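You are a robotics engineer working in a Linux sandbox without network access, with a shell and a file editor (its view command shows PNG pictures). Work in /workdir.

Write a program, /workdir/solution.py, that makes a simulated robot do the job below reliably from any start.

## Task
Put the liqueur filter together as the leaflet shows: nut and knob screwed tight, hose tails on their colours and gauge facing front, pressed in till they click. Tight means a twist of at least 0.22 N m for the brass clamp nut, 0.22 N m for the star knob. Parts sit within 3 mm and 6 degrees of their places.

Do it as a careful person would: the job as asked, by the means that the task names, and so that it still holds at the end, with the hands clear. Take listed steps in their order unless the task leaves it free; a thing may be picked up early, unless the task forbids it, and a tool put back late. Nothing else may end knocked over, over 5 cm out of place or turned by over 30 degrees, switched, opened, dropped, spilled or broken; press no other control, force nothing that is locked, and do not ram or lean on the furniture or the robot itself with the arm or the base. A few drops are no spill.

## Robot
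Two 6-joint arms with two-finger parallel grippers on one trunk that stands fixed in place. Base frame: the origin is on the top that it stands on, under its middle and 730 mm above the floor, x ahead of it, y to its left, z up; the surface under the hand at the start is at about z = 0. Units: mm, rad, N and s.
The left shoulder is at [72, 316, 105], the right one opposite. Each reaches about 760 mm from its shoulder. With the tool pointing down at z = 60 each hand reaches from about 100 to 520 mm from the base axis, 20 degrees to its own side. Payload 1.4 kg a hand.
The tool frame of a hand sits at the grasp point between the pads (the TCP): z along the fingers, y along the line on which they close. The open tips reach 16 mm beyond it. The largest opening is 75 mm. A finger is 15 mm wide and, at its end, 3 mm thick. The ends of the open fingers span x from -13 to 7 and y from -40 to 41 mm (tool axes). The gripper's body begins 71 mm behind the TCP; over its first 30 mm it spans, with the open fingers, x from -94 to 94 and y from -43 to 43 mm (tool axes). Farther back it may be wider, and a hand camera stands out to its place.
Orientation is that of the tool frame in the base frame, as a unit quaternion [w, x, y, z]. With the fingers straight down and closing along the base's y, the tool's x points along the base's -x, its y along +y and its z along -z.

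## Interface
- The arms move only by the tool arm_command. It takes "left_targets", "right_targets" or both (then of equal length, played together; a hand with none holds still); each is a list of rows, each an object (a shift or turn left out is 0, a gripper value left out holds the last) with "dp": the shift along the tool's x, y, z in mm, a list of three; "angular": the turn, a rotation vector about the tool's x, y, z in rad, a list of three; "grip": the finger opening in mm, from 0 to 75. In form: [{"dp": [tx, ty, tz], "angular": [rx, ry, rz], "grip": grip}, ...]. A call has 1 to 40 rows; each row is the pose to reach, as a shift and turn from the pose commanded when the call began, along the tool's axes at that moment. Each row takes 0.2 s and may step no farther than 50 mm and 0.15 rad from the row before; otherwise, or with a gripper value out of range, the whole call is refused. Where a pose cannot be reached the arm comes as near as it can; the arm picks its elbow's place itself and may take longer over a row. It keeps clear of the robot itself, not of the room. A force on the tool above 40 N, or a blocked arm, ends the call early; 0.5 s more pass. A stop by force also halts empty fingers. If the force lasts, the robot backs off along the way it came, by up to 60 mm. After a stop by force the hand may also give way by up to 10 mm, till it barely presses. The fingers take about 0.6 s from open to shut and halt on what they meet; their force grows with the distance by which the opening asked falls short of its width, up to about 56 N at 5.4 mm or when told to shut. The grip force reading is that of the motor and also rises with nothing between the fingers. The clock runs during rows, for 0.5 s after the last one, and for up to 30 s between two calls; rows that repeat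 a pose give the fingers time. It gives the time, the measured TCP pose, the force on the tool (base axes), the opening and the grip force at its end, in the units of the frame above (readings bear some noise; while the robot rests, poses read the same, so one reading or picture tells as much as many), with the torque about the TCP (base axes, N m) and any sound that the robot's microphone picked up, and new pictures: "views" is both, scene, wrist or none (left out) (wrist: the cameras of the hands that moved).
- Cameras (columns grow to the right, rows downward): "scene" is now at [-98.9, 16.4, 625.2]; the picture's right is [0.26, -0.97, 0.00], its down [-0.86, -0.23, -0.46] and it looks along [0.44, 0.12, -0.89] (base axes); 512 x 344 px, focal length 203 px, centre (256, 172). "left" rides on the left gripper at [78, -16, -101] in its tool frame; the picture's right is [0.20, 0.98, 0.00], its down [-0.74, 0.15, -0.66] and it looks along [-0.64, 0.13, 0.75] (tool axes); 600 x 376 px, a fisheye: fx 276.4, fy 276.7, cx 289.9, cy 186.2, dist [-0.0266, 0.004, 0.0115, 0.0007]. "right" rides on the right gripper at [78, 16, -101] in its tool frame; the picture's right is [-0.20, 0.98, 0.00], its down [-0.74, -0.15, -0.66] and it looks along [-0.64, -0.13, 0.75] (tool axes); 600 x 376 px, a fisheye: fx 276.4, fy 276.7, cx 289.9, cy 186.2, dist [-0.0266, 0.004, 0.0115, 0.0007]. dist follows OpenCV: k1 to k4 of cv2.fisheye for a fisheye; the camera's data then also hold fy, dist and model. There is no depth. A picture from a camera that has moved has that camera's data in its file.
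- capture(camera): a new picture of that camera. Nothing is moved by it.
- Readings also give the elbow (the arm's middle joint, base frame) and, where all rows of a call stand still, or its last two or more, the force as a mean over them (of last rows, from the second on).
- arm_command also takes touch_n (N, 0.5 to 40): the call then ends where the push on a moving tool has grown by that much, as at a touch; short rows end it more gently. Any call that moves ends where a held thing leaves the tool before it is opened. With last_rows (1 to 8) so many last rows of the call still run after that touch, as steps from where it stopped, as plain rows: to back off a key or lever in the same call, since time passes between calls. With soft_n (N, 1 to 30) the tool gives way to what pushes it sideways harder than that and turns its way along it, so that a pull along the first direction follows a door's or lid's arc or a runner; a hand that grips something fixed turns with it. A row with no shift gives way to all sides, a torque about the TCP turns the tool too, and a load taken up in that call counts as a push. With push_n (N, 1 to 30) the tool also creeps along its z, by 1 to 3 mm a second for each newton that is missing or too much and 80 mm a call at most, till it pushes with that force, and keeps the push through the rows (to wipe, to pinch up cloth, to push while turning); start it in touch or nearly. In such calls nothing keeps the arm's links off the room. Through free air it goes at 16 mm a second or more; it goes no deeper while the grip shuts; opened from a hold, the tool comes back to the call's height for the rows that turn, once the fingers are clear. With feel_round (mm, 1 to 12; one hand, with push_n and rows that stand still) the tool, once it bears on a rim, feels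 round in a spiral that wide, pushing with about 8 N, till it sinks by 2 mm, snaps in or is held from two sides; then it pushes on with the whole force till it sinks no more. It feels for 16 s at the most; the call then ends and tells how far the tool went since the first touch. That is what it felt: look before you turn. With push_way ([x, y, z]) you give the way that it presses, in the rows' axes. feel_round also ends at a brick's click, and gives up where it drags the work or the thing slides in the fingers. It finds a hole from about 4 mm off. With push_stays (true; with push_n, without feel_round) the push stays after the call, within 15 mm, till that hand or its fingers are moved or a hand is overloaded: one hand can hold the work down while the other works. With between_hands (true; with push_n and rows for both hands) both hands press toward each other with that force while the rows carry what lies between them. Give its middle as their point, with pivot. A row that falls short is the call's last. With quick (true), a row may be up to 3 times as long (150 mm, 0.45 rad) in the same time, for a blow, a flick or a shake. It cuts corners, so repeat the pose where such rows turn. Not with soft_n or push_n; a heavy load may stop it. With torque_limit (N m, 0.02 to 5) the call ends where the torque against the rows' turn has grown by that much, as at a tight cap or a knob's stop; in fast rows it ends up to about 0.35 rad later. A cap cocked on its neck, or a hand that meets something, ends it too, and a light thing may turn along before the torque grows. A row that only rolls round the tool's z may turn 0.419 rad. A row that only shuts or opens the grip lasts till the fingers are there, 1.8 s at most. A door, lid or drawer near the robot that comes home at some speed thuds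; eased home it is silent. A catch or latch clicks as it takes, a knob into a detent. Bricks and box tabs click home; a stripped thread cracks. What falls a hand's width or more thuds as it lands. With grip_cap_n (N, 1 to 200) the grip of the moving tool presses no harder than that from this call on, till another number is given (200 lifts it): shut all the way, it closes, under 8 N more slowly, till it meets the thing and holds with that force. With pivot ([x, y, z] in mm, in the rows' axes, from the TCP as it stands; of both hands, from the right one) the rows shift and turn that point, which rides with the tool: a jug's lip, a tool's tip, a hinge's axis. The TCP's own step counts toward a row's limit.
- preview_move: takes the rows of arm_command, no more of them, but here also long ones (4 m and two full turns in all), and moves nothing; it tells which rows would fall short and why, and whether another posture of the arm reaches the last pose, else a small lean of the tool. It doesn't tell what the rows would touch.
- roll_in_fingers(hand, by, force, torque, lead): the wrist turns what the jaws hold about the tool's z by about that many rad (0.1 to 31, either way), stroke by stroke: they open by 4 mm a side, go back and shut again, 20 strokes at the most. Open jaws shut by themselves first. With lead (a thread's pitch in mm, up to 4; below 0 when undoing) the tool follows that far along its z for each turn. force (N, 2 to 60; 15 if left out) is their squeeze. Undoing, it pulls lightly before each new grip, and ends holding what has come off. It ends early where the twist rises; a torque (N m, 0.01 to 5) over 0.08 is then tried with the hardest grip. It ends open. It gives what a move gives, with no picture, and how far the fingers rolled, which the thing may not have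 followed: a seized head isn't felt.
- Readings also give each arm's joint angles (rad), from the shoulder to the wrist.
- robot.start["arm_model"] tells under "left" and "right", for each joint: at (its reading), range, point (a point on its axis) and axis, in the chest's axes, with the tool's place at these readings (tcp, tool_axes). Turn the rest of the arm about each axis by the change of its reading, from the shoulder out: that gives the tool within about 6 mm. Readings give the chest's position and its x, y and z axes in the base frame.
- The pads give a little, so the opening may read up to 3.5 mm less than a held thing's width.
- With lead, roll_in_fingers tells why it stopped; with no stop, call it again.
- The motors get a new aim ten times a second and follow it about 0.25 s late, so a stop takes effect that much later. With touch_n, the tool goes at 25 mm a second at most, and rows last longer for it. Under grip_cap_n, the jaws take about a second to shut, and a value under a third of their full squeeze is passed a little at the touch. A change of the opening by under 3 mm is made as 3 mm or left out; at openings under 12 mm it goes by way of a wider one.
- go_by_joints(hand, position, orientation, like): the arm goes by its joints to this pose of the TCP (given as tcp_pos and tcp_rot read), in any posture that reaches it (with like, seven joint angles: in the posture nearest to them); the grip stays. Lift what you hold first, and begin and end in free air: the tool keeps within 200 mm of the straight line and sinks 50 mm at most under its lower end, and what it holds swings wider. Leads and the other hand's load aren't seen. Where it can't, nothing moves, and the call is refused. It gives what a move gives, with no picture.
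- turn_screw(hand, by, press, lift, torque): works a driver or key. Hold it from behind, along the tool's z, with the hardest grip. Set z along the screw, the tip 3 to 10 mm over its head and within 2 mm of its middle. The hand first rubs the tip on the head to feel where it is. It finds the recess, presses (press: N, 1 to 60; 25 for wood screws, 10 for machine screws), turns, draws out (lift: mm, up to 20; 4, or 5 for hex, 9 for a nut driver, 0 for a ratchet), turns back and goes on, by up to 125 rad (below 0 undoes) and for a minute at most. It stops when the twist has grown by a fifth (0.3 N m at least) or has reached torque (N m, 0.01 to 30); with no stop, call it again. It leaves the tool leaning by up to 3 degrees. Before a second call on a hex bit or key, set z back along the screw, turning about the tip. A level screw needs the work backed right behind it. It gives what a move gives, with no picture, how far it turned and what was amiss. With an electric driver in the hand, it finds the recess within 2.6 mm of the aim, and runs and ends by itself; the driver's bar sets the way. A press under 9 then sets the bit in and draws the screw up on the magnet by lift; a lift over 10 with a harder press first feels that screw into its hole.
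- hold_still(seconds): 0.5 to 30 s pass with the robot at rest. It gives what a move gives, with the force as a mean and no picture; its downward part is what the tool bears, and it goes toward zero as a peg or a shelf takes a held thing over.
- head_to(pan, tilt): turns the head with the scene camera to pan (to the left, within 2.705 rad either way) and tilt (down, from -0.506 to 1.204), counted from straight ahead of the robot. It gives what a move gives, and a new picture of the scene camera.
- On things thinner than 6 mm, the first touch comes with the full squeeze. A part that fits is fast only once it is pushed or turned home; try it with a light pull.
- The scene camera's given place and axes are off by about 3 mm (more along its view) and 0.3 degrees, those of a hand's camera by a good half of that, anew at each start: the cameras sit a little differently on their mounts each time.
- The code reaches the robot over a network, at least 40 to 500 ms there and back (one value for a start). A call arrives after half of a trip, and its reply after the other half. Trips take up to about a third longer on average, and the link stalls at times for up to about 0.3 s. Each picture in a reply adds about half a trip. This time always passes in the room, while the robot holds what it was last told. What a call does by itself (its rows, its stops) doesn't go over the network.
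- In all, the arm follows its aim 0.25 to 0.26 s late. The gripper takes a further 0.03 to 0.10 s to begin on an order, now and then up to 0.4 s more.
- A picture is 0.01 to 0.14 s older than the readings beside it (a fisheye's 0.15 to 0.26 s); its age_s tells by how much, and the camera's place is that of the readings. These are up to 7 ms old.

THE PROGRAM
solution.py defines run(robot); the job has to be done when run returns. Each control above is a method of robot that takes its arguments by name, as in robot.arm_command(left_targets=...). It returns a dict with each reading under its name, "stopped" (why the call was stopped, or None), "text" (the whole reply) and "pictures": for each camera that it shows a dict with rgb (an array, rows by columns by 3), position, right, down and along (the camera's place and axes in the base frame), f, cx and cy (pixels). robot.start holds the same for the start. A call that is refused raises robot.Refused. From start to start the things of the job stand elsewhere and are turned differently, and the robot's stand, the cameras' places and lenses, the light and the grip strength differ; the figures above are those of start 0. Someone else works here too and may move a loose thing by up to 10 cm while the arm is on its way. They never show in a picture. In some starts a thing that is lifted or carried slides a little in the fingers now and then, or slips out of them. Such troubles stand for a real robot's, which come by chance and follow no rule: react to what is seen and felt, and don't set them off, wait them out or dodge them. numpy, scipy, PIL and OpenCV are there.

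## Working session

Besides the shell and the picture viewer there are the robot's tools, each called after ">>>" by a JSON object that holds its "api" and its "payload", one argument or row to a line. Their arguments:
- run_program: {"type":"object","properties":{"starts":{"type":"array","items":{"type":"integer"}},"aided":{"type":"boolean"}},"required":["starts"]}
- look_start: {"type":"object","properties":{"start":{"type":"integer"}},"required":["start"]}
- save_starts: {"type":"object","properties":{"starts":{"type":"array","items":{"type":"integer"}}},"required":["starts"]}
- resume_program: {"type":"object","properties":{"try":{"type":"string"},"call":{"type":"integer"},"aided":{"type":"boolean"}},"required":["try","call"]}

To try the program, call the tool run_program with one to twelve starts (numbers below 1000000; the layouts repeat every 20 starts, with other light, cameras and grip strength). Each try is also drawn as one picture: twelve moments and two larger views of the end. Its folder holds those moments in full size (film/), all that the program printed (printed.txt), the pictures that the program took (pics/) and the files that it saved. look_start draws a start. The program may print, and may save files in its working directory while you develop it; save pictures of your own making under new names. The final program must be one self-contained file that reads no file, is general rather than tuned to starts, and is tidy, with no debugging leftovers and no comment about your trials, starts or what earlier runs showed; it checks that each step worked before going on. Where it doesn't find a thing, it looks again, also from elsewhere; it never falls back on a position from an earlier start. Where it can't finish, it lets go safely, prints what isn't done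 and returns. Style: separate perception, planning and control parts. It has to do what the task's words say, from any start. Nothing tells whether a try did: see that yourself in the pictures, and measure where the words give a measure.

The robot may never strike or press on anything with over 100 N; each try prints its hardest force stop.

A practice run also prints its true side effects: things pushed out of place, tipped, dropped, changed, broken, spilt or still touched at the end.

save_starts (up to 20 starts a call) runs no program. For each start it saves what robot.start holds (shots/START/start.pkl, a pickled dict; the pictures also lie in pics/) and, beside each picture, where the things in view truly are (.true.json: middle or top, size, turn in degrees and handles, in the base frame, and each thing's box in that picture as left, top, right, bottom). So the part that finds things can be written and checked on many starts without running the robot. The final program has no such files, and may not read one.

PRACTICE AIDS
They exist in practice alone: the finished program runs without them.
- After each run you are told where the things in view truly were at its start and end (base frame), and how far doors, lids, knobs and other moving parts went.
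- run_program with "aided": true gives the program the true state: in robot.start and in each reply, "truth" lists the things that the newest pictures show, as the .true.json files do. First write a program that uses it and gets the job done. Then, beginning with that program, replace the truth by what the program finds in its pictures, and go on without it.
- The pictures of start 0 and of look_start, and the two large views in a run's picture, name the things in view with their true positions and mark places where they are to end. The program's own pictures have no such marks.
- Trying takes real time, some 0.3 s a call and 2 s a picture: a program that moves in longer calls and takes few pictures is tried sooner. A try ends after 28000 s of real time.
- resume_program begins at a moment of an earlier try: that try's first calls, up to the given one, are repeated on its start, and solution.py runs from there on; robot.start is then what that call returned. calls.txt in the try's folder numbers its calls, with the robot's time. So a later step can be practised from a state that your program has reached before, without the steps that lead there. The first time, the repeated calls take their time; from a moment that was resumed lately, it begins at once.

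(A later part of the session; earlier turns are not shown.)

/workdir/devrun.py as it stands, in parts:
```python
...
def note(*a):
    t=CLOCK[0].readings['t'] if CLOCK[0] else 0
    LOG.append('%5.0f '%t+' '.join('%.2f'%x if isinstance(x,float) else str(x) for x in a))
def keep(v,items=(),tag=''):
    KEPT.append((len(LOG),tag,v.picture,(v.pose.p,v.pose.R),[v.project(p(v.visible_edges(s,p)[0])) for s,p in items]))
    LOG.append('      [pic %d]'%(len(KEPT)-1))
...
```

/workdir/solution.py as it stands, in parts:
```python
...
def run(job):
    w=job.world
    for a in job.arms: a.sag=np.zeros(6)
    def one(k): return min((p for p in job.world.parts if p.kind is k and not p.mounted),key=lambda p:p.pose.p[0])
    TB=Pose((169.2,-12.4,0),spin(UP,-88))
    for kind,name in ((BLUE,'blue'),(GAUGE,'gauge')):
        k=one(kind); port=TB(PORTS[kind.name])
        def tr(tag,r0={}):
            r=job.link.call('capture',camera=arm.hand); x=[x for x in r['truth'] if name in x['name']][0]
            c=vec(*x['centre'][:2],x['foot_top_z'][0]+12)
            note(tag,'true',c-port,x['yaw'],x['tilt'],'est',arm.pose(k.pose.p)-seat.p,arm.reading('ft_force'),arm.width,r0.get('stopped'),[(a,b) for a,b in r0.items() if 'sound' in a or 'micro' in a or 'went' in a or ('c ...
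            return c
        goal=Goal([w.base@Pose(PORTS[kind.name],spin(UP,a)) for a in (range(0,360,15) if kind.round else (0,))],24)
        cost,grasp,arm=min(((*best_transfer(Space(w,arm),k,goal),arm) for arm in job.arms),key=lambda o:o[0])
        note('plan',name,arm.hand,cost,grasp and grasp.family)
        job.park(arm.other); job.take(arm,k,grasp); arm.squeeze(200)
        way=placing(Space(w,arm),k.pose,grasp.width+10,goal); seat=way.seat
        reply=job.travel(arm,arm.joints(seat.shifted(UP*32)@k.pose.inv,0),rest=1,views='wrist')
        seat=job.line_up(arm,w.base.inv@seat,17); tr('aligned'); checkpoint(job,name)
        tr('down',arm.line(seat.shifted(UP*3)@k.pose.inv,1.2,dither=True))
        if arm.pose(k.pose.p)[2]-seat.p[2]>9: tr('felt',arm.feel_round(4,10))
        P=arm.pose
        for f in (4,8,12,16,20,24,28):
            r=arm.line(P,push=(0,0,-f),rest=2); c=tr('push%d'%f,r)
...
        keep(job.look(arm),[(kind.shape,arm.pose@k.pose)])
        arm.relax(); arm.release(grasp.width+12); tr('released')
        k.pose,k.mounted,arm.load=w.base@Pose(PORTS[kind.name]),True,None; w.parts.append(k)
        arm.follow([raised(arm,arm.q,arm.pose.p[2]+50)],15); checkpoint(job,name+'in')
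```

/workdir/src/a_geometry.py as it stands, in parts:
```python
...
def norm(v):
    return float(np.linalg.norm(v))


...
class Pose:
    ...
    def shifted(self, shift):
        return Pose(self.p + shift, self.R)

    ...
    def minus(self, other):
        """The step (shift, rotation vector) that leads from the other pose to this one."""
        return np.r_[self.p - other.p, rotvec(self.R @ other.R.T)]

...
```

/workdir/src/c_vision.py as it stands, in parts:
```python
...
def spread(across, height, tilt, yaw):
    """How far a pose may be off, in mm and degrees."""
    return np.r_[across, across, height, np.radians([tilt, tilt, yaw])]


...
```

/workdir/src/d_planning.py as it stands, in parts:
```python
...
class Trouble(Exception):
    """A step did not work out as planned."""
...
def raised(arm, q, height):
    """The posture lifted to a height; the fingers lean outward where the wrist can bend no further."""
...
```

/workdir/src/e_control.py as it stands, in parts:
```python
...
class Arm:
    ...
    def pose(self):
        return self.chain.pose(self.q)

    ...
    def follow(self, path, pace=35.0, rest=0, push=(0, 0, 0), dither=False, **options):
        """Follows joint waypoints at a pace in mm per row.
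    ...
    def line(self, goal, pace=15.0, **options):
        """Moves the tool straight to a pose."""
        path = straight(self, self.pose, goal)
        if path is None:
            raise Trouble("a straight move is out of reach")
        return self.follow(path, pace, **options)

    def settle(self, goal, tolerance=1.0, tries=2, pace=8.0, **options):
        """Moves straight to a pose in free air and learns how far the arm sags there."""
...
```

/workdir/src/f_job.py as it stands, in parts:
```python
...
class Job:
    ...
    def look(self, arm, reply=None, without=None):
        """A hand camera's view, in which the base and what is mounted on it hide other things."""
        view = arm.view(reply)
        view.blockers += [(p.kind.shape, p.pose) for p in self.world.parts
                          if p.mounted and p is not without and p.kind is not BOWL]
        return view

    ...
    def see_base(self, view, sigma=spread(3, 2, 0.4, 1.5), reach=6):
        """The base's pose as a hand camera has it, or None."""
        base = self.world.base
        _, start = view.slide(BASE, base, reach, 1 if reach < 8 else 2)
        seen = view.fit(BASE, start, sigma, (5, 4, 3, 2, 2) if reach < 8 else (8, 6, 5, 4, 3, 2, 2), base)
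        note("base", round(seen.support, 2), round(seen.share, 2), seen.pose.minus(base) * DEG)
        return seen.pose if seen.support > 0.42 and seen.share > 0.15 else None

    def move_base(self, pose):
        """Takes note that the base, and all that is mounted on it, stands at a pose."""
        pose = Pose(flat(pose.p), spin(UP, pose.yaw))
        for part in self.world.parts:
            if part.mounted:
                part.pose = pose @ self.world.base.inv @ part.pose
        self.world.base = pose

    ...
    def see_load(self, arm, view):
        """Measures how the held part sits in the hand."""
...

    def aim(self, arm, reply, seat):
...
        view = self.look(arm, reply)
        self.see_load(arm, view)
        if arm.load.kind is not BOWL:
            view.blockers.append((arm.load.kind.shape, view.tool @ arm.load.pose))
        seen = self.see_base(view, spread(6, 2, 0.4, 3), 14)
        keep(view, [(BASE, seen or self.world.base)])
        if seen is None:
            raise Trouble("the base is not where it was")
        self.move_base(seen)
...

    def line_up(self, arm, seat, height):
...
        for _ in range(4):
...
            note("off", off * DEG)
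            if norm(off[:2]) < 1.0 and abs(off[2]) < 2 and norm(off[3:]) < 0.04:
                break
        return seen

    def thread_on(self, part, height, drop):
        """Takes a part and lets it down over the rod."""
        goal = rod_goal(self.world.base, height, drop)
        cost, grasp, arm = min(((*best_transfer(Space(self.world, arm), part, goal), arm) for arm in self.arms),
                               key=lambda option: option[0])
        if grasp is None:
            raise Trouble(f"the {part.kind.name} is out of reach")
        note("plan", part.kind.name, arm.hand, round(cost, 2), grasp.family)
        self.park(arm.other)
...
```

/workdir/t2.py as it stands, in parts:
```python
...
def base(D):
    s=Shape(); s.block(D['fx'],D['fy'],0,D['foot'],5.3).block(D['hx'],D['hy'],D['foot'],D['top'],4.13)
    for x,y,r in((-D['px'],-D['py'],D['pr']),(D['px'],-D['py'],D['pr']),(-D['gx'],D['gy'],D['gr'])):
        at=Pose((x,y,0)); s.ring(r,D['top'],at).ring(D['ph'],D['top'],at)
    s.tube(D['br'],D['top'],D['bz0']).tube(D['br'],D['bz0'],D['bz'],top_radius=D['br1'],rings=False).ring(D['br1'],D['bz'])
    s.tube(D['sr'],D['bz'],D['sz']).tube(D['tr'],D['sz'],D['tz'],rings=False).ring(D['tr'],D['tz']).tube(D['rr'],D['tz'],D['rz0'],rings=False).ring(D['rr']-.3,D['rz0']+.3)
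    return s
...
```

```bash
cd /workdir; grep -v "\[pic" runs/034_start9/log.txt | cut -c1-250
```

```text
 1138 plan blue right 1.83 (0, 9)
 1145 see blue tail 0.84 0.99 1.00 [ 1.1 -1.3 -2.7 -0.1  0.1  0. ]
 1150 see blue tail 0.82 0.97 1.00 [-0.7  0.9 -1.  -2.   0.6  0. ]
 1156 at [ 0.  -0.8  0.4 -0.2  0.2 -0.1]
 1158 width 23.20 26.80
 1160 load 0.93 0.59 [ 0.8 -0.5 -1.2 -0.4 -0.   0. ]
 1169 load 0.78 0.59 [ 0.2  0.2 -0.4 -0.1 -0.1  0. ]
 1169 base 0.62 0.32 [-2.7 -0.9  3.7 -0.1 -0.6 -0.2]
 1174 load 0.80 0.59 [ 0.1 -0.  -0.2  0.2 -0.1  0. ]
 1174 base 0.57 0.31 [-0.7  0.1  3.7 -0.  -0.5  0. ]
 1174 off [ 1.8 -0.5 -3.3  0.1  0.1  0.1]
 1178 load 0.81 0.59 [ 0.2 -0.  -0.2  0.1  0.   0. ]
 1178 base 0.66 0.30 [ 1.1 -0.1  3.8  0.3 -0.1  0. ]
 1178 off [-0.  -0.2 -3.  -0.5  0.2  0.1]
 1182 load 0.79 0.59 [ 0.  -0.  -0.1  0.  -0.   0. ]
 1182 base 0.60 0.32 [-0.6  0.3  3.6 -0.  -0.6 -0.4]
 1182 off [ 0.2 -0.4 -3.5  0.1  0.6  0.2]
 1186 load 0.81 0.59 [-0.2  0.   0.1 -0.1 -0.1 -0. ]
 1186 base 0.59 0.32 [-0.2 -0.2  4.   0.1 -0.1  0.4]
 1186 off [ 0.9  1.6 -3.5  0.2 -0.  -0.4]
 1186 aligned true [-0.4  0.3 29. ] -103.00 3 est [ 0.9  1.6 13.5] [1.7, 0.8, 1.1] 23.00 None []
 1186 checkpoint blue
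 1193 down true [-1.4 -1.7 16. ] -103.00 2 est [ 0.  -1.1  0.4] [0.0, 1.4, 0.3] 23.00 None []
 1196 push5 true [-1.4 -1.7 11. ] -103.00 2 est [ 0.3 -0.7 -5.4] [0.1, -0.9, 0.3] 23.00 None []
 1198 push10 true [-0.4  0.3  9. ] -103.00 3 est [-0.1  1.1 -7.1] [1.3, 0.7, 2.3] 23.00 None []
 1201 push15 true [-0.4  0.3  7. ] -103.00 3 est [  0.8   0.9 -10. ] [0.3, -0.1, 5.2] 23.00 None []
 1204 push20 true [-0.4  0.3  5. ] -103.00 2 est [  0.7   0.9 -12.8] [-0.3, -2.2, 8.7] 23.00 None []
 1207 push25 true [-0.4  0.3  4. ] -103.00 2 est [  0.5   0.9 -13.7] [-1.0, -1.1, 13.0] 23.00 None []
 1209 push30 true [-0.4  0.3  0. ] -103.00 2 est [  0.1   0.9 -18. ] [0.5, 0.1, 16.6] 23.00 None []
 1209  angles: [1.393, 0.618, 0.0, 1.271, 1.22, 1.606, 0.086]
right_elbow: [91.0, -130.0, 320.1]
right joints allow a turn about the tool's z of: [1.92, -2.094]
chest position: [0.1, 0.0, 104.9]
chest axes: [[1.0, 0.0, 0.0001], [0.0, 1.0, 0.0], [-0.0001, 0.0, 1.0]]
head pan, tilt: [0.0, 1.049]
heard: snap
 1215 released true [-0.4  0.3  0. ] -103.00 2 est [  1.    1.  -15.3] [1.7, 2.3, 0.6] 35.90 None []
 1218 checkpoint bluein
 1218 plan gauge right 1.20 (-10, 90)
 1225 see gauge 0.91 0.91 1.00 [-3.8 -2.2 -2.2 -0.   0.5  0.4]
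 1230 see gauge 0.90 0.89 1.00 [ 0.5  0.9  0.8  0.1 -0.   0.1]
 1235 at [-0.2  0.5 -0.3  0.1 -0.2  0. ]
 1237 width 44.00 25.80
 1239 load 0.83 0.89 [-0.2 -0.2  0.2 -0.1  0.7 -0. ]
 1247 load 0.84 0.88 [-0.1  0.   0.1 -0.1  0.  -0.1]
 1247 base 0.66 0.45 [-1.6 -1.   2.9 -0.1 -0.6  0.2]
 1251 load 0.83 0.88 [ 0.   0.1  0.  -0.1  0.   0. ]
 1251 base 0.63 0.43 [-0.1  1.2  2.8  0.1 -0.7  0. ]
 1251 off [ 0.9 -0.8 -4.5  0.1  0.6  0.2]
 1256 load 0.82 0.88 [-0.   0.   0.  -0.1 -0.   0. ]
 1256 base 0.66 0.43 [-0.4 -0.6  3.2  0.  -0.6 -0. ]
 1256 off [ 0.9  0.2 -4.2 -0.2  0.5  0.4]
 1260 load 0.81 0.88 [-0.   0.   0.   0.  -0.  -0.1]
 1260 base 0.65 0.46 [ 0.3  0.5  2.9  0.1 -0.6 -0. ]
 1260 off [ 1.5 -0.6 -1.9 -0.1  0.4 -0.2]
 1264 load 0.84 0.88 [ 0.   0.1  0.  -0.2  0.   0. ]
 1264 base 0.71 0.42 [ 0.4 -0.8  2.9  0.  -0.3 -0.1]
 1264 off [-2.1  0.2 -5.6  0.   0.6 -0.1]
 1264 aligned true [-5.4  0.5 26. ] -88.00 2 est [-2.1  0.2 11.4] [-1.2, -1.5, -3.1] 44.00 None []
 1264 checkpoint gauge
 1270 down true [-2.4  0.5 19. ] -88.00 3 est [1.6 1.1 5.2] [0.7, 1.9, -0.1] 44.00 None []
 1273 push5 true [ 0.6  0.5 16. ] -88.00 4 est [5.  0.4 1.4] [-0.3, 0.1, 0.1] 44.00 None []
 1276 push10 true [ 2.6 -1.5 11. ] -88.00 5 est [ 8.1 -1.9 -4.1] [-1.3, -2.7, 0.8] 44.00 None []
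 1278 push15 true [ 3.6 -1.5 11. ] -88.00 5 est [ 8.5 -1.8 -4.5] [-0.4, -0.7, 6.2] 44.00 None []
 1281 push20 true [ 3.6 -1.5 11. ] -88.00 5 est [ 8.5 -2.1 -5.2] [-1.1, -1.2, 9.5] 44.00 None []
 1284 push25 true [ 3.6 -1.5 11. ] -88.00 5 est [ 8.1 -2.3 -6.1] [-2.0, -0.6, 13.7] 44.00 None []
 1287 push30 true [ 3.6 -1.5 11. ] -88.00 5 est [ 8.4 -2.8 -6.8] [-1.5, -1.7, 19.2] 44.00 None []
 1293 released true [-36.4 115.5 -28. ] 90.00 90 est [ 7.6 -1.9 -3. ] [0.2, 0.2, -0.4] 57.00 None []
 1293 Traceback (most recent call last):
  File "/workdir/devrun.py", line 61, in run
    try: body(job)
         ~~~~^^^^^
  File "solution.py", line 33, in run
    arm.line(arm.pose.shifted(-arm.pose.axis*40)); checkpoint(job,name+'in')
    ~~~~~~~~^^^^^^^^^^^^^^^^^^^^^^^^^^^^^^^^^^^^^
  File "/workdir/src/e_control.py", line 155, in line
    raise Trouble("a straight move is out of reach")
d_planning.Trouble: a straight move is out of reach
```

```bash
cd /workdir; python3 - <<'E'
p='src/f_job.py'; s=open(p).read()
a=s.index('    def line_up('); b=s.index('    def thread_on(')
s=s[:a]+'''    def aim(self, arm, reply, seat):
        """Measures the load and the base in one view; gives a seat on the base as that view has it."""
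        view = self.look(arm, reply)
        self.see_load(arm, view)
        if arm.load.kind is not BOWL:
            view.blockers.append((arm.load.kind.shape, view.tool @ arm.load.pose))
        seen = self.see_base(view, spread(6, 2, 0.4, 3), 14)
        keep(view, [(BASE, seen or self.world.base)])
        if seen is None:
            raise Trouble("the base is not where it was")
        self.move_base(seen)
        return seen @ seat

    def line_up(self, arm, seat, height):
        """Steers the load by sight to a height over a seat on the base; gives the seat as last seen."""
        load, seen = arm.load, self.aim(arm, None, seat)
        for _ in range(4):
            reply = arm.settle(seen.shifted(UP * height) @ load.pose.inv, tries=1, views="wrist")
            seen = self.aim(arm, reply, seat)
            off = (arm.pose @ load.pose).minus(seen.shifted(UP * height))
            note("off", off * DEG)
            if norm(off[:2]) < 1.0 and abs(off[2]) < 2 and norm(off[3:]) < 0.04:
                break
        return seen

'''+s[b:]
open(p,'w').write(s)
s=open('solution.py').read()
s=s.replace("""        seat=job.aim(arm,reply,seat)
        seat=job.line_up(arm,seat,17)""","""        seat=job.line_up(arm,w.base.inv@seat,17)""").replace("arm.line(arm.pose.shifted(-arm.pose.axis*40))","arm.follow([raised(arm,arm.q,arm.pose.p[2]+50)],15)").replace("if c[2]<40.6: note(r['text'][-300:]); break","if r.get('heard'): note(r['heard']); break").replace("(5,10,15,20,25,30)","(4,8,12,16,20,24,28)")
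open('solution.py','w').write(s)
E
```

```text
(no output)
```

>>> {"api": "resume_program", "payload": {
  "try": "031_start9",
  "call": 450,
  "aided": true
}}

```text
start 9: the program ran to its end; ended at 1295 s after 70 calls; force stops 0; side effects: none; picture: runs/035_start9/film.png
truly, at the start (base frame, mm): filter base middle [351.0, -2.0, 81.0], turned -88.0 degrees; drain disc middle [412.0, 420.0, 13.0], turned -80.0 degrees; filter pad middle [313.0, 381.0, 18.0], turned 90.0 degrees; drain disc middle [406.0, 334.0, 13.0], turned 68.0 degrees; filter pad middle [313.0, 291.0, 18.0], turned 90.0 degrees; drain disc middle [389.0, 201.0, 13.0], turned 90.0 degrees; filter pad middle [314.0, 201.0, 18.0], turned 90.0 degrees; drain disc middle [112.0, 418.0, 5.0], turned -10.0 degrees; bowl seal middle [383.0, -219.0, 19.0], turned 90.0 degrees; filter bowl middle [454.0, -325.0, 60.0], turned 15.0 degrees; brass clamp nut middle [223.0, 269.0, 15.0], turned 76.0 degrees; star knob middle [239.0, 201.0, 21.0], turned 90.0 degrees; blue hose tail middle [268.0, -211.0, 33.0], turned -90.0 degrees; yellow hose tail middle [239.0, -297.0, 20.0], turned 92.0 degrees; pressure gauge middle [268.0, -351.0, 44.0], turned -90.0 degrees; bowl board middle [353.0, -281.0, 10.0], turned -90.0 degrees
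truly, at the end (base frame, mm): filter base middle [169.0, -12.0, 81.0], turned -88.0 degrees; drain disc middle [169.0, -12.0, 99.0], turned 175.0 degrees; filter pad middle [170.0, -13.0, 64.0], turned -5.0 degrees; drain disc middle [169.0, -13.0, 85.0], turned -15.0 degrees; filter pad middle [169.0, -13.0, 78.0], turned 14.0 degrees; drain disc middle [169.0, -12.0, 71.0], turned 38.0 degrees; filter pad middle [169.0, -12.0, 92.0], turned 28.0 degrees; drain disc middle [169.0, -12.0, 57.0], turned 38.0 degrees; bowl seal middle [169.0, -12.0, 42.0], turned 73.0 degrees; filter bowl middle [169.0, -13.0, 97.0], turned 121.0 degrees; brass clamp nut middle [169.0, -12.0, 111.0], turned -23.0 degrees; star knob middle [169.0, -12.0, 163.0], turned 134.0 degrees; blue hose tail middle [143.0, 67.0, 53.0], turned -104.0 degrees; pressure gauge middle [195.0, 69.0, 64.0], turned -88.0 degrees; disc board middle [313.0, 291.0, 11.0], turned -90.0 degrees; filter leaflet middle [605.0, 44.0, 133.0], turned -90.0 degrees
checkpoint blue t 1181.8
checkpoint bluein t 1216.7
checkpoint gauge t 1260.1
checkpoint gaugein t 1294.8
cpu 6
```

```bash
cd /workdir; grep -v "\[pic\| load \| base " runs/035_start9/log.txt | cut -c1-200
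```

```text
 1138 plan blue right 1.83 (0, 9)
 1145 see blue tail 0.86 0.98 1.00 [ 1.1 -1.6 -2.1 -0.1  0.1  0. ]
 1150 see blue tail 0.85 0.98 1.00 [-0.8  1.5 -1.4 -2.2  0.5  0. ]
 1155 at [-0.  -0.2  0.1 -0.1  0.1 -0.1]
 1157 width 23.20 26.80
 1173 off [-0.6 -2.9 -1.7 -0.6  0.   0.8]
 1177 off [ 0.4  0.7  3.8  0.6 -0.   0.4]
 1182 off [ 0.4 -0.2  1.3  0.1  0.1 -0. ]
 1182 aligned true [ 0.6  0.3 18. ] -104.00 2 est [ 0.4 -0.2 18.3] [-0.5, 2.1, 0.4] 23.00 None []
 1182 checkpoint blue
 1189 down true [ 0.6 -0.7  9. ] -104.00 2 est [-0.4 -0.8  8.1] [1.7, -0.3, 2.1] 23.00 None []
 1192 push4 true [ 0.6 -0.7  9. ] -104.00 2 est [-0.9 -0.8  7.9] [0.8, -0.6, 3.5] 23.00 None []
 1195 push8 true [ 0.6 -0.7  8. ] -104.00 2 est [-0.8 -0.8  6.4] [-0.9, 0.8, 6.0] 23.00 None []
 1197 push12 true [ 0.6 -0.7  6. ] -104.00 2 est [-1.3 -0.7  4.2] [-0.4, -0.5, 6.9] 23.00 None []
 1200 push16 true [ 0.6 -0.7  5. ] -104.00 2 est [-0.7 -0.8  2.9] [-0.8, 2.5, 10.9] 23.00 None []
 1203 push20 true [ 0.6 -0.7  4. ] -104.00 2 est [-1.1 -1.   2. ] [0.0, 0.4, 11.4] 23.00 None []
 1205 push24 true [ 0.6 -0.7  4. ] -104.00 2 est [-1.3 -0.9  0.6] [0.5, -2.2, 16.7] 23.00 None []
 1208 push28 true [0.6 0.3 0. ] -104.00 1 est [-1.2 -0.7 -3.1] [-0.2, 2.4, 20.2] 23.00 None []
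 1208 snap
 1214 released true [0.6 0.3 0. ] -104.00 1 est [-1.1 -0.5 -0.5] [0.4, 2.4, 1.2] 35.90 None []
 1217 checkpoint bluein
 1217 plan gauge right 1.19 (-10, 90)
 1224 see gauge 0.92 0.91 1.00 [-3.7 -1.8 -2.  -0.   0.6  0.4]
 1229 see gauge 0.90 0.91 1.00 [ 0.3 -0.1  0.5  0.  -0.  -0.1]
 1234 at [-0.2 -0.5 -0.2 -0.1 -0.  -0. ]
 1236 width 44.00 26.30
 1252 off [ 2.2  0.4 -1.2  0.5 -0.5 -0.2]
 1256 off [ 0.6 -0.2 -2.   0.2  0.4  0.3]
 1260 off [ 0.5 -0.1 -0.6 -0.1  0.3 -0.5]
 1260 aligned true [-0.4  0.5 18. ] -89.00 1 est [ 0.5 -0.1 16.4] [-0.3, 0.1, -0.5] 44.00 None []
 1260 checkpoint gauge
 1267 down true [-0.4  0.5  8. ] -88.00 2 est [0.1 0.6 6.4] [-1.6, -3.1, -1.7] 44.00 None []
 1270 push4 true [-0.4  0.5  6. ] -88.00 2 est [0.8 0.1 4.3] [-0.7, -1.4, -0.2] 44.00 None []
 1273 push8 true [-0.4  0.5  2. ] -88.00 2 est [ 2.2 -0.5 -0.4] [-1.4, 0.3, -0.4] 44.00 None []
 1275 push12 true [-0.4  0.5  2. ] -88.00 2 est [ 2.5 -0.7 -1.8] [-0.4, -1.5, 3.3] 44.00 None []
 1278 push16 true [-0.4  0.5  1. ] -88.00 2 est [ 2.7 -0.5 -2.6] [-2.6, -0.5, 7.0] 44.00 None []
 1281 push20 true [-0.4 -0.5  1. ] -88.00 2 est [ 2.9 -0.7 -3.7] [-1.0, 2.2, 12.5] 44.00 None []
 1284 push24 true [-0.4  0.5  1. ] -88.00 2 est [ 3.1 -0.7 -4.2] [-0.4, -2.3, 13.9] 44.00 None []
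 1286 push28 true [0.6 0.5 1. ] -88.00 0 est [ 3.8 -1.2 -5.8] [-1.7, -0.9, 16.7] 44.00 None []
 1286 snap
 1292 released true [0.6 0.5 1. ] -88.00 0 est [ 2.1 -1.  -2.2] [-0.1, -0.5, -1.4] 57.00 None []
 1295 checkpoint gaugein
```

```bash
cd /workdir; wc -l src/*.py; cat src/a_geometry.py src/b_models.py
```

```text
  342 src/a_geometry.py
  142 src/b_models.py
  429 src/c_vision.py
  375 src/d_planning.py
  209 src/e_control.py
  291 src/f_job.py
 1788 total
from dataclasses import dataclass
from functools import cached_property, lru_cache
from itertools import product

import cv2
import numpy as np
from scipy.optimize import least_squares
from scipy.sparse.csgraph import dijkstra
from scipy.spatial import ConvexHull, cKDTree
from scipy.spatial.transform import Rotation

# ======================================================================================
# Geometry
# ======================================================================================

EX, EY, UP = np.eye(3)
DOWN = np.diag([-1.0, 1, -1])
HANDS = ("left", "right")


def vec(*values):
    return np.array(values, float)


def unit(v):
    return v / (np.linalg.norm(v, axis=-1, keepdims=True) + 1e-12)


def norm(v):
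    return float(np.linalg.norm(v))


def cross(a, b):
    return vec(a[1] * b[2] - a[2] * b[1], a[2] * b[0] - a[0] * b[2], a[0] * b[1] - a[1] * b[0])


def flat(v):
    return vec(v[0], v[1], 0)


def turn(rotvec):
    return cv2.Rodrigues(np.asarray(rotvec, float))[0]


def spin(axis, degrees):
    return turn(np.asarray(axis, float) * np.radians(degrees))


def rotvec(R):
    return Rotation.from_matrix(R).as_rotvec()


def swing(a, b):
    """The smallest rotation that takes direction a to direction b."""
    axis = cross(a, b)
    return turn(unit(axis) * np.arctan2(norm(axis), np.dot(a, b)))


def between(a, b):
    return float(np.degrees(np.arctan2(norm(cross(a, b)), np.dot(a, b))))


def heading(v):
    return float(np.degrees(np.arctan2(v[1], v[0])))


def wrap(degrees):
    return (degrees + 180) % 360 - 180


def circle(radius, z=0.0, count=24):
    a = (np.arange(count) + 0.5) * 2 * np.pi / count
    return np.c_[radius * np.cos(a), radius * np.sin(a), np.full(count, float(z))]


def corners(xs, ys, zs):
    return np.array([(x, y, z) for x in xs for y in ys for z in zs], float)


class Pose:
    """A rigid transform: a position in mm and a rotation matrix."""

    def __init__(self, p=(0, 0, 0), R=None):
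        self.p = np.array(p, float)
        self.R = np.eye(3) if R is None else np.array(R, float)

    def __call__(self, points):
        return np.asarray(points, float) @ self.R.T + self.p

    def __matmul__(self, other):
        return Pose(self(other.p), self.R @ other.R)

    @property
    def inv(self):
        return Pose(-self.p @ self.R, self.R.T)

    @property
    def axis(self):
        return self.R[:, 2]

    @property
    def yaw(self):
        return heading(self.R[:, 0])

    @property
    def tilt(self):
        return between(self.axis, UP)

    def shifted(self, shift):
        return Pose(self.p + shift, self.R)

    def turned(self, R, about=None):
        about = self.p if about is None else about
        return Pose(about + R @ (self.p - about), R @ self.R)

    def stepped(self, step):
        return Pose(self.p + step[:3], turn(step[3:]) @ self.R)

    def minus(self, other):
        """The step (shift, rotation vector) that leads from the other pose to this one."""
        return np.r_[self.p - other.p, rotvec(self.R @ other.R.T)]

    def toward(self, other, share):
        return self.stepped(other.minus(self) * share)


class Solid:
    """The convex hull of some points, with an optional convex bore taken out of it."""

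    def __init__(self, points, bore=None, colour=None):
        self.points, self.colour = np.asarray(points, float), colour
        self.faces = self._faces(self.points)
        self.low, self.high = self.points.min(0), self.points.max(0)
        self.bore = None if bore is None else self._faces(bore)

    @staticmethod
    def _faces(points):
        return np.unique(ConvexHull(points).equations.round(5), axis=0)

    @staticmethod
    def _clip(faces, eye, rays, grow):
        gap = faces[:, :3] @ eye + faces[:, 3] - grow
        rate = rays @ faces[:, :3].T
        t = -gap / np.where(np.abs(rate) < 1e-9, 1e-9, rate)
        return np.where(rate <= -1e-9, t, 0).max(1), np.where(rate > -1e-9, t, 1e6).min(1)

    def entry(self, eye, rays, grow=0.0):
        """How far unit rays from the eye travel before they meet the solid."""
        near, far = self._clip(self.faces, eye, rays, grow)
        if self.bore is not None:
            hole_near, hole_far = self._clip(self.bore, eye, rays, -grow)
            near = np.where((hole_near <= near) & (near <= hole_far), hole_far, near)
        return np.where(near < far, near, np.inf)

    @staticmethod
    def excess(faces, points):
        return (points @ faces[:, :3].T + faces[:, 3]).max(1)

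    def distance(self, points):
        """A lower bound of each point's distance from the hull; negative inside."""
        return self.excess(self.faces, points)


def blunt(outward, slopes):
    """The normals of the two faces that meet at each point of a level edge, from their elevations."""
    return np.stack([outward * np.cos(a) + UP * np.sin(a) for a in np.radians(slopes)], 1)


class Shape:
    """A thing's solids and the edges that a camera can see on it."""

    def __init__(self, step=2.5):
        self.step = step
        self.solids, self.cones = [], []
        self.points, self.tangents, self.sides = np.zeros((0, 3)), np.zeros((0, 3)), np.zeros((0, 2, 3))

    def add(self, points, tangents, sides=0.0):
        """Adds edge points. A blunt edge, given with its two faces' normals, shows only on the outline."""
        self.points = np.vstack([self.points, points])
        self.tangents = np.vstack([self.tangents, np.broadcast_to(tangents, points.shape)])
        self.sides = np.vstack([self.sides, np.broadcast_to(sides, (len(points), 2, 3))])
        return self

    def ring(self, radius, z, at=Pose(), step=None, slopes=None):
        points = circle(radius, z, max(12, int(2 * np.pi * radius / (step or self.step))))
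        sides = 0.0 if slopes is None else blunt(unit(points * [1, 1, 0]), slopes) @ at.R.T
        return self.add(at(points), unit(np.cross(UP, points)) @ at.R.T, sides)

    def line(self, a, b, step=None):
        a, b = vec(*a), vec(*b)
        count = max(2, int(norm(b - a) / (step or self.step)))
        return self.add(a + np.outer((np.arange(count) + 0.5) / count, b - a), unit(b - a))

    def tube(self, radius, low, high, bore=0.0, top_radius=None, at=Pose(), rings=True, colour=None):
        top_radius = radius if top_radius is None else top_radius
        hull = np.vstack([circle(radius, low, 28), circle(top_radius, high, 28)])
        hole = at(np.vstack([circle(bore, low - 1, 20), circle(bore, high + 1, 20)])) if bore else None
        self.solids.append(Solid(at(hull), hole, colour))
        self.cones.append((at, radius, low, top_radius, high))
        if rings:
            self.ring(radius, low, at).ring(top_radius, high, at)
            if bore:
                self.ring(bore, low, at).ring(bore, high, at)
        return self

    def drum(self, radius, low, high, chamfer, at=Pose(), colour=None):
        """A cylinder with chamfered rims."""
        rims = [(radius - chamfer, low, (-90, -45)), (radius, low + chamfer, (-45, 0)),
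                (radius, high - chamfer, (0, 45)), (radius - chamfer, high, (45, 90))]
        self.solids.append(Solid(at(np.vstack([circle(r, z, 24) for r, z, _ in rims])), None, colour))
        self.cones.append((at, radius, low + chamfer, radius, high - chamfer))
        for r, z, slopes in rims:
            self.ring(r, z, at, slopes=slopes)
        return self

    def prism(self, outline, low, high, step=None, colour=None):
        lower = np.c_[outline, np.full(len(outline), low)]
        upper = np.c_[outline, np.full(len(outline), high)]
        self.solids.append(Solid(np.vstack([lower, upper]), None, colour))
        for i in range(len(outline)):
            self.line(lower[i - 1], lower[i], step).line(upper[i - 1], upper[i], step)
            self.line(lower[i], upper[i], step)
        return self

    def block(self, half_x, half_y, low, high, step=None):
        return self.prism(vec(half_x, half_y) * [[1, 1], [-1, 1], [-1, -1], [1, -1]], low, high, step)

    def edges(self, eye):
        """Edge points and their tangents, with the outlines of round parts as seen from the eye."""
        shown = np.einsum("ijk,ik->ij", self.sides, eye - self.points).prod(1) <= 0
        points, tangents = [self.points[shown]], [self.tangents[shown]]
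        for at, r0, z0, r1, z1 in self.cones:
            e = at.inv(eye)
            reach = (r0 + (r1 - r0) * (e[2] - z0) / (z1 - z0)) / max(norm(e[:2]), 1e-6)
            if abs(reach) < 0.95 and z1 - z0 > 3:
                count = max(2, int((z1 - z0) / min(self.step, 2.0)))
                for side in (1, -1):
                    out = turn(UP * (np.arctan2(e[1], e[0]) + side * np.arccos(reach)))[:, 0]
                    a, b = at(out * r0 + UP * z0), at(out * r1 + UP * z1)
                    points.append(a + np.outer((np.arange(count) + 0.5) / count, b - a))
                    tangents.append(np.tile(unit(b - a), (count, 1)))
        return np.vstack(points), np.vstack(tangents)

    @cached_property
    def hull(self):
        return np.vstack([s.points for s in self.solids])

    @cached_property
    def ball(self):
        middle = (self.hull.min(0) + self.hull.max(0)) / 2
        return middle, np.linalg.norm(self.hull - middle, axis=1).max()

    @cached_property
    def skin(self):
        """Points about 4 mm apart all over the outside."""
        points = [self.points]
        for solid in self.solids:
            for a, b, c in solid.points[ConvexHull(solid.points).simplices]:
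                count = int(max(norm(b - a), norm(c - a), norm(c - b)) / 3) + 1
                u, v = np.array([(i, j) for i in range(count + 1) for j in range(count + 1 - i)]).T / count
                face = a + np.outer(u, b - a) + np.outer(v, c - a)
                points.append(face if solid.bore is None else face[solid.excess(solid.bore, face) > 0])
        points = np.vstack(points)
        return points[np.unique(np.floor(points / 4), axis=0, return_index=True)[1]]

    def gap(self, points, most=30.0):
        """About how far the nearest of some points is, up to a limit."""
        for solid in self.solids:
            near = points[((points > solid.low - most) & (points < solid.high + most)).all(1)]
            if len(near):
                most = min(most, solid.distance(near).min())
        return most

    def entry(self, eye, rays, grow=0.0):
        return np.min([s.entry(eye, rays, grow) for s in self.solids], axis=0)

    def distance(self, points):
        return np.min([s.distance(points) for s in self.solids], axis=0)


def angle_about(axis, a, b):
    a, b = a - axis * (a @ axis), b - axis * (b @ axis)
    return np.arctan2(axis @ cross(a, b), a @ b)


class Chain:
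    """One arm's kinematics: a turning base, three parallel joints and a two-joint wrist."""

    def __init__(self, model, chest):
        used = [i for i, axis in enumerate(model["axis"]) if any(axis)]
        self.home = np.array(model["at"])[used]
        self.low, self.high = np.array(model["range"])[used].T
        self.points = np.array(model["point"])[used] + chest
        self.axes = unit(np.array(model["axis"])[used])
        self.tool = Pose(np.array(model["tcp"]) + chest,
                         Rotation.from_matrix(np.array(model["tool_axes"]).T).as_matrix())
        p, a = self.points, self.axes
        self.wrist = p[5] + a[5] * ((p[4] - p[5]) @ a[5])
        self.foot = flat(p[0])

    def frames(self, q):
        """The tool's pose, and a point on and the direction of every joint's axis."""
        link, points, axes = Pose(), [], []
        for point, axis, angle in zip(self.points, self.axes, q - self.home):
            points.append(link(point))
            axes.append(link.R @ axis)
            link = link @ Pose().turned(turn(axis * angle), point)
        return link @ self.tool, np.array(points), np.array(axes)

    def pose(self, q):
        return self.frames(q)[0]

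    def jacobian(self, q, point=None):
        tool, points, axes = self.frames(q)
        return np.vstack([np.cross(axes, (tool.p if point is None else point) - points).T, axes.T])

    def solve(self, pose):
        """The joint angles for a pose, whatever their limits; None if it is too far away."""
        p, a = self.points, self.axes
        motion = pose @ self.tool.inv
        swivel = angle_about(a[0], cross(a[1], UP), motion(self.wrist) - p[0])
        motion = motion.turned(turn(-a[0] * swivel), p[0])
        last = motion.R @ a[5]
        fifth = unit(cross(a[3], last)) * np.sign(cross(a[3], a[5]) @ a[4])
        bend = angle_about(a[3], a[4], fifth)
        bent = turn(a[3] * bend)
        span = motion(self.wrist) - bent @ (self.wrist - p[3]) - p[1]
        upper, fore = p[2] - p[1], p[3] - p[2]
        cosine = (span @ span - upper @ upper - fore @ fore) / (2 * norm(upper) * norm(fore))
        if abs(cosine) > 0.999:
            return None
        elbow = np.arccos(cosine) - angle_about(a[2], upper, fore)
        shoulder = angle_about(a[1], upper + turn(a[2] * elbow) @ fore, span)
        lean = angle_about(fifth, bent @ a[5], last)
        roll = angle_about(last, fifth, motion.R @ a[4])
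        q = self.home + [swivel, shoulder, elbow, bend - shoulder - elbow, lean, roll]
        middle = (self.low + self.high) / 2
        return middle + (q - middle + np.pi) % (2 * np.pi) - np.pi

    def room(self, q):
        """The least angle that is left to any joint's end."""
        return float(np.min(np.minimum(q - self.low, self.high - q)))
from a_geometry import *
# ======================================================================================
# Models of the hand and the parts
# ======================================================================================


@lru_cache(maxsize=None)
def hand_shape(hand, width):
    """The gripper at an opening in whole mm, with the outline that its own camera sees."""
    shape = Shape(2.0)
    tip = [(7, 0, 16), (7, 2.7, 16), (-4, 0, 15), (-4, 2.7, 15)]
    kink = [(7, 0, -12), (7, 7.5, -12), (-28, 0, -12), (-28, 5, -12)]
    root = [(7, 23, -50), (7, 23, -68), (7, 3, -68), (-84, 3, -62), (-84, 23, -68), (-84, 3, -68)]
    outline = [(7.3, 18.5, -38.5), (7.2, 7.6, -12.1), (7.1, 2.7, 15.9), (6.6, 0.2, 15.4),
               (-4.3, 0, 14.8), (-23.1, 0.5, -6), (-42.2, 1.9, -27.5)]
    for side in (1, -1):
        for points in (tip + kink, kink + root):
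            shape.solids.append(Solid((np.array(points) + EY * width / 2) * [1, side, 1]))
        line = (np.array(outline) + EY * width / 2) * [1, side, 1]
        for a, b in zip(line, line[1:]):
            shape.line(a, b)
    shape.solids.append(Solid(corners((8, -92), (-48, 48), (-63, -200))))
    return shape


@lru_cache(maxsize=None)
def hand_body(hand, width):
    """All of a hand that can meet something: fingers, body, camera and wrist."""
    side = 16 if hand == "right" else -16
    camera = np.vstack([corners((64, 94), (side - 20, side + 20), (-90, -132)), corners((8,), (-25, 25), (-105, -150))])
    body = Shape()
    body.solids = hand_shape(hand, width).solids[:4] + [
        Solid(corners((8, -94), (-45, 45), (-68, -135))), Solid(camera),
        Solid(corners((-5, -120), (-38, 38), (-135, -275)))]
    body.bulk = np.vstack([solid.points for solid in body.solids[4:]])
    return body


DECK, BOSS_TOP, SLEEVE_TOP, THREAD_TOP, ROD_TOP = 40.0, 52.1, 97.4, 110.5, 161.0
PORTS = {"blue tail": vec(-80, -24, DECK), "yellow tail": vec(80, -24, DECK), "gauge": vec(-80, 28, DECK)}


def base_shape():
    shape = Shape().block(114.6, 64.9, 2.8, 13, 6).block(104.9, 49.8, 13, DECK, 4)
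    for port in PORTS.values():
        shape.ring(15.15, 0.6, Pose(port)).ring(7.0, 0.6, Pose(port))
    shape.tube(32.4, DECK, BOSS_TOP - 2.2).ring(30.2, BOSS_TOP)
    shape.tube(32.4, BOSS_TOP - 2.2, BOSS_TOP, top_radius=30.2, rings=False)
    return shape.tube(7.9, BOSS_TOP, SLEEVE_TOP).tube(6.1, SLEEVE_TOP, THREAD_TOP).tube(3.9, THREAD_TOP, ROD_TOP)


def knob_shape():
    angles = np.arange(72) * np.pi / 36
    rays = np.c_[np.cos(angles), np.sin(angles), 0 * angles]
    star = rays * (18.8 + 1.2 * np.cos(6 * angles))[:, None]
    along = unit(np.roll(star, -1, 0) - np.roll(star, 1, 0))
    shape = Shape(1.8)
    for inset, z, slopes in ((0, 13.3, (-90, 0)), (0, 24.4, (0, 50)), (2, 26, (50, 90))):
        shape.add(star - inset * rays + UP * z, along, blunt(np.cross(along, UP), slopes))
    shape.solids.append(Solid(np.vstack([0.96 * star[::6] + UP * z for z in (13.3, 25)]), None, "dark"))
    return shape.tube(10.7, 0, 13.3, colour="dark")


def tail_shape(colour):
    shape = Shape(1.5).tube(5, -12, 0).drum(12, 0, 16, 0.8, colour=colour)
    for low in (16, 22.7, 29.4):
        shape.tube(6.2, low, low + 6.6, top_radius=4.5, rings=False)
    return shape.ring(4.5, 36.6)


def gauge_shape():
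    dial = Pose((0, 0, 36.8), spin(EX, 90))
    shape = Shape(1.8).tube(5, -12, 0).prism(circle(9.3, 0, 6)[:, :2], 0, 15.5, colour="gold")
    shape.drum(22.5, -9, 9, 0.7, dial, "dark").ring(19.8, 9.2, dial)
    shape.solids.append(Solid(dial(np.vstack([circle(20.1, 8), circle(20.1, 9.1)])), None, "light"))
    return shape


def bowl_shape():
    shape = Shape(4.0).tube(41, 0, 4.2).tube(37, 4.2, 85, rings=False).ring(37, 85, step=3)
    shape.tube(14, 88, 105, 6, rings=False).ring(14, 88, step=2)
    return shape.ring(14, 105, step=1.2).ring(6, 105, step=1.5)


def lying(height, rolls=(0,), count=16):
    return [Pose(UP * height, spin(UP, yaw) @ spin(EY, 90) @ spin(UP, roll))
            for yaw in np.arange(count) * 360 / count for roll in rolls]


def upright(height=0.0, yaws=(0,)):
    return [Pose(UP * height, spin(UP, yaw)) for yaw in yaws]


@dataclass(eq=False)
class Kind:
    """A sort of part: its shape, the coloured spot by which it is found, and how it may rest."""

    name: str
    shape: Shape
    colours: tuple
    radii: tuple
    middle: float
    rests: list
    count: int = 1
    round: bool = True
    support: float = 0.6
    squeeze: float = 30.0


@dataclass(eq=False)
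class Part:
    """A part and where it is: in the base frame, or in the tool frame while a hand holds it."""

    kind: Kind
    pose: Pose
    mounted: bool = False

    @property
    def middle(self):
        return self.pose(self.kind.shape.ball[0])


BOARD_TOP, RAIL_TOP, RACK_TOP = 8.0, 16.0, 21.0
TAIL_RESTS = upright(RACK_TOP) + lying(16)
GAUGE_RESTS = upright(RACK_TOP, range(0, 360, 30)) + lying(14, (90, 270)) + lying(20, (45, 135, 225, 315))
GAUGE_RESTS += lying(23, (0, 180))
BOWL_RESTS = upright(6) + [Pose(UP * 6, spin(UP, yaw) @ spin(EY, 10)) for yaw in range(0, 360, 60)]

BASE = base_shape()
NECK = Shape(1.0).tube(14, 88, 105, 6)
SEAL = Kind("seal", Shape().tube(41.5, 0, 5, 33.8, colour="red"), ("red",), (32, 43), 3, upright(RAIL_TOP),
            squeeze=10)
DISC = Kind("drain disc", Shape().tube(28.8, 0, 9.8, 8.8, colour="teal"), ("teal",), (9, 29), 5, upright(5), 4)
PAD = Kind("filter pad", Shape().tube(29, 0, 4, 9, colour="white"), ("white",), (10, 28), 2, upright(RAIL_TOP), 3,
           squeeze=6)
NUT = Kind("clamp nut", Shape(2.0).tube(18.45, 0, 14, 6.6, colour="gold"), ("gold",), (0, 18), 7, upright(6))
KNOB = Kind("star knob", knob_shape(), ("dark",), (0, 19), 18, upright(6, (0, 15, 30, 45)), round=False)
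BOWL = Kind("bowl", bowl_shape(), (), (), 105, BOWL_RESTS, support=0.45)
BLUE = Kind("blue tail", tail_shape("blue"), ("blue",), (0, 12), 8, TAIL_RESTS)
YELLOW = Kind("yellow tail", tail_shape("yellow"), ("yellow",), (0, 12), 8, TAIL_RESTS)
GAUGE = Kind("gauge", gauge_shape(), ("dark", "white"), (0, 17), 36.8, GAUGE_RESTS, round=False)
KINDS = (SEAL, DISC, PAD, NUT, KNOB, BOWL, BLUE, YELLOW, GAUGE)
```

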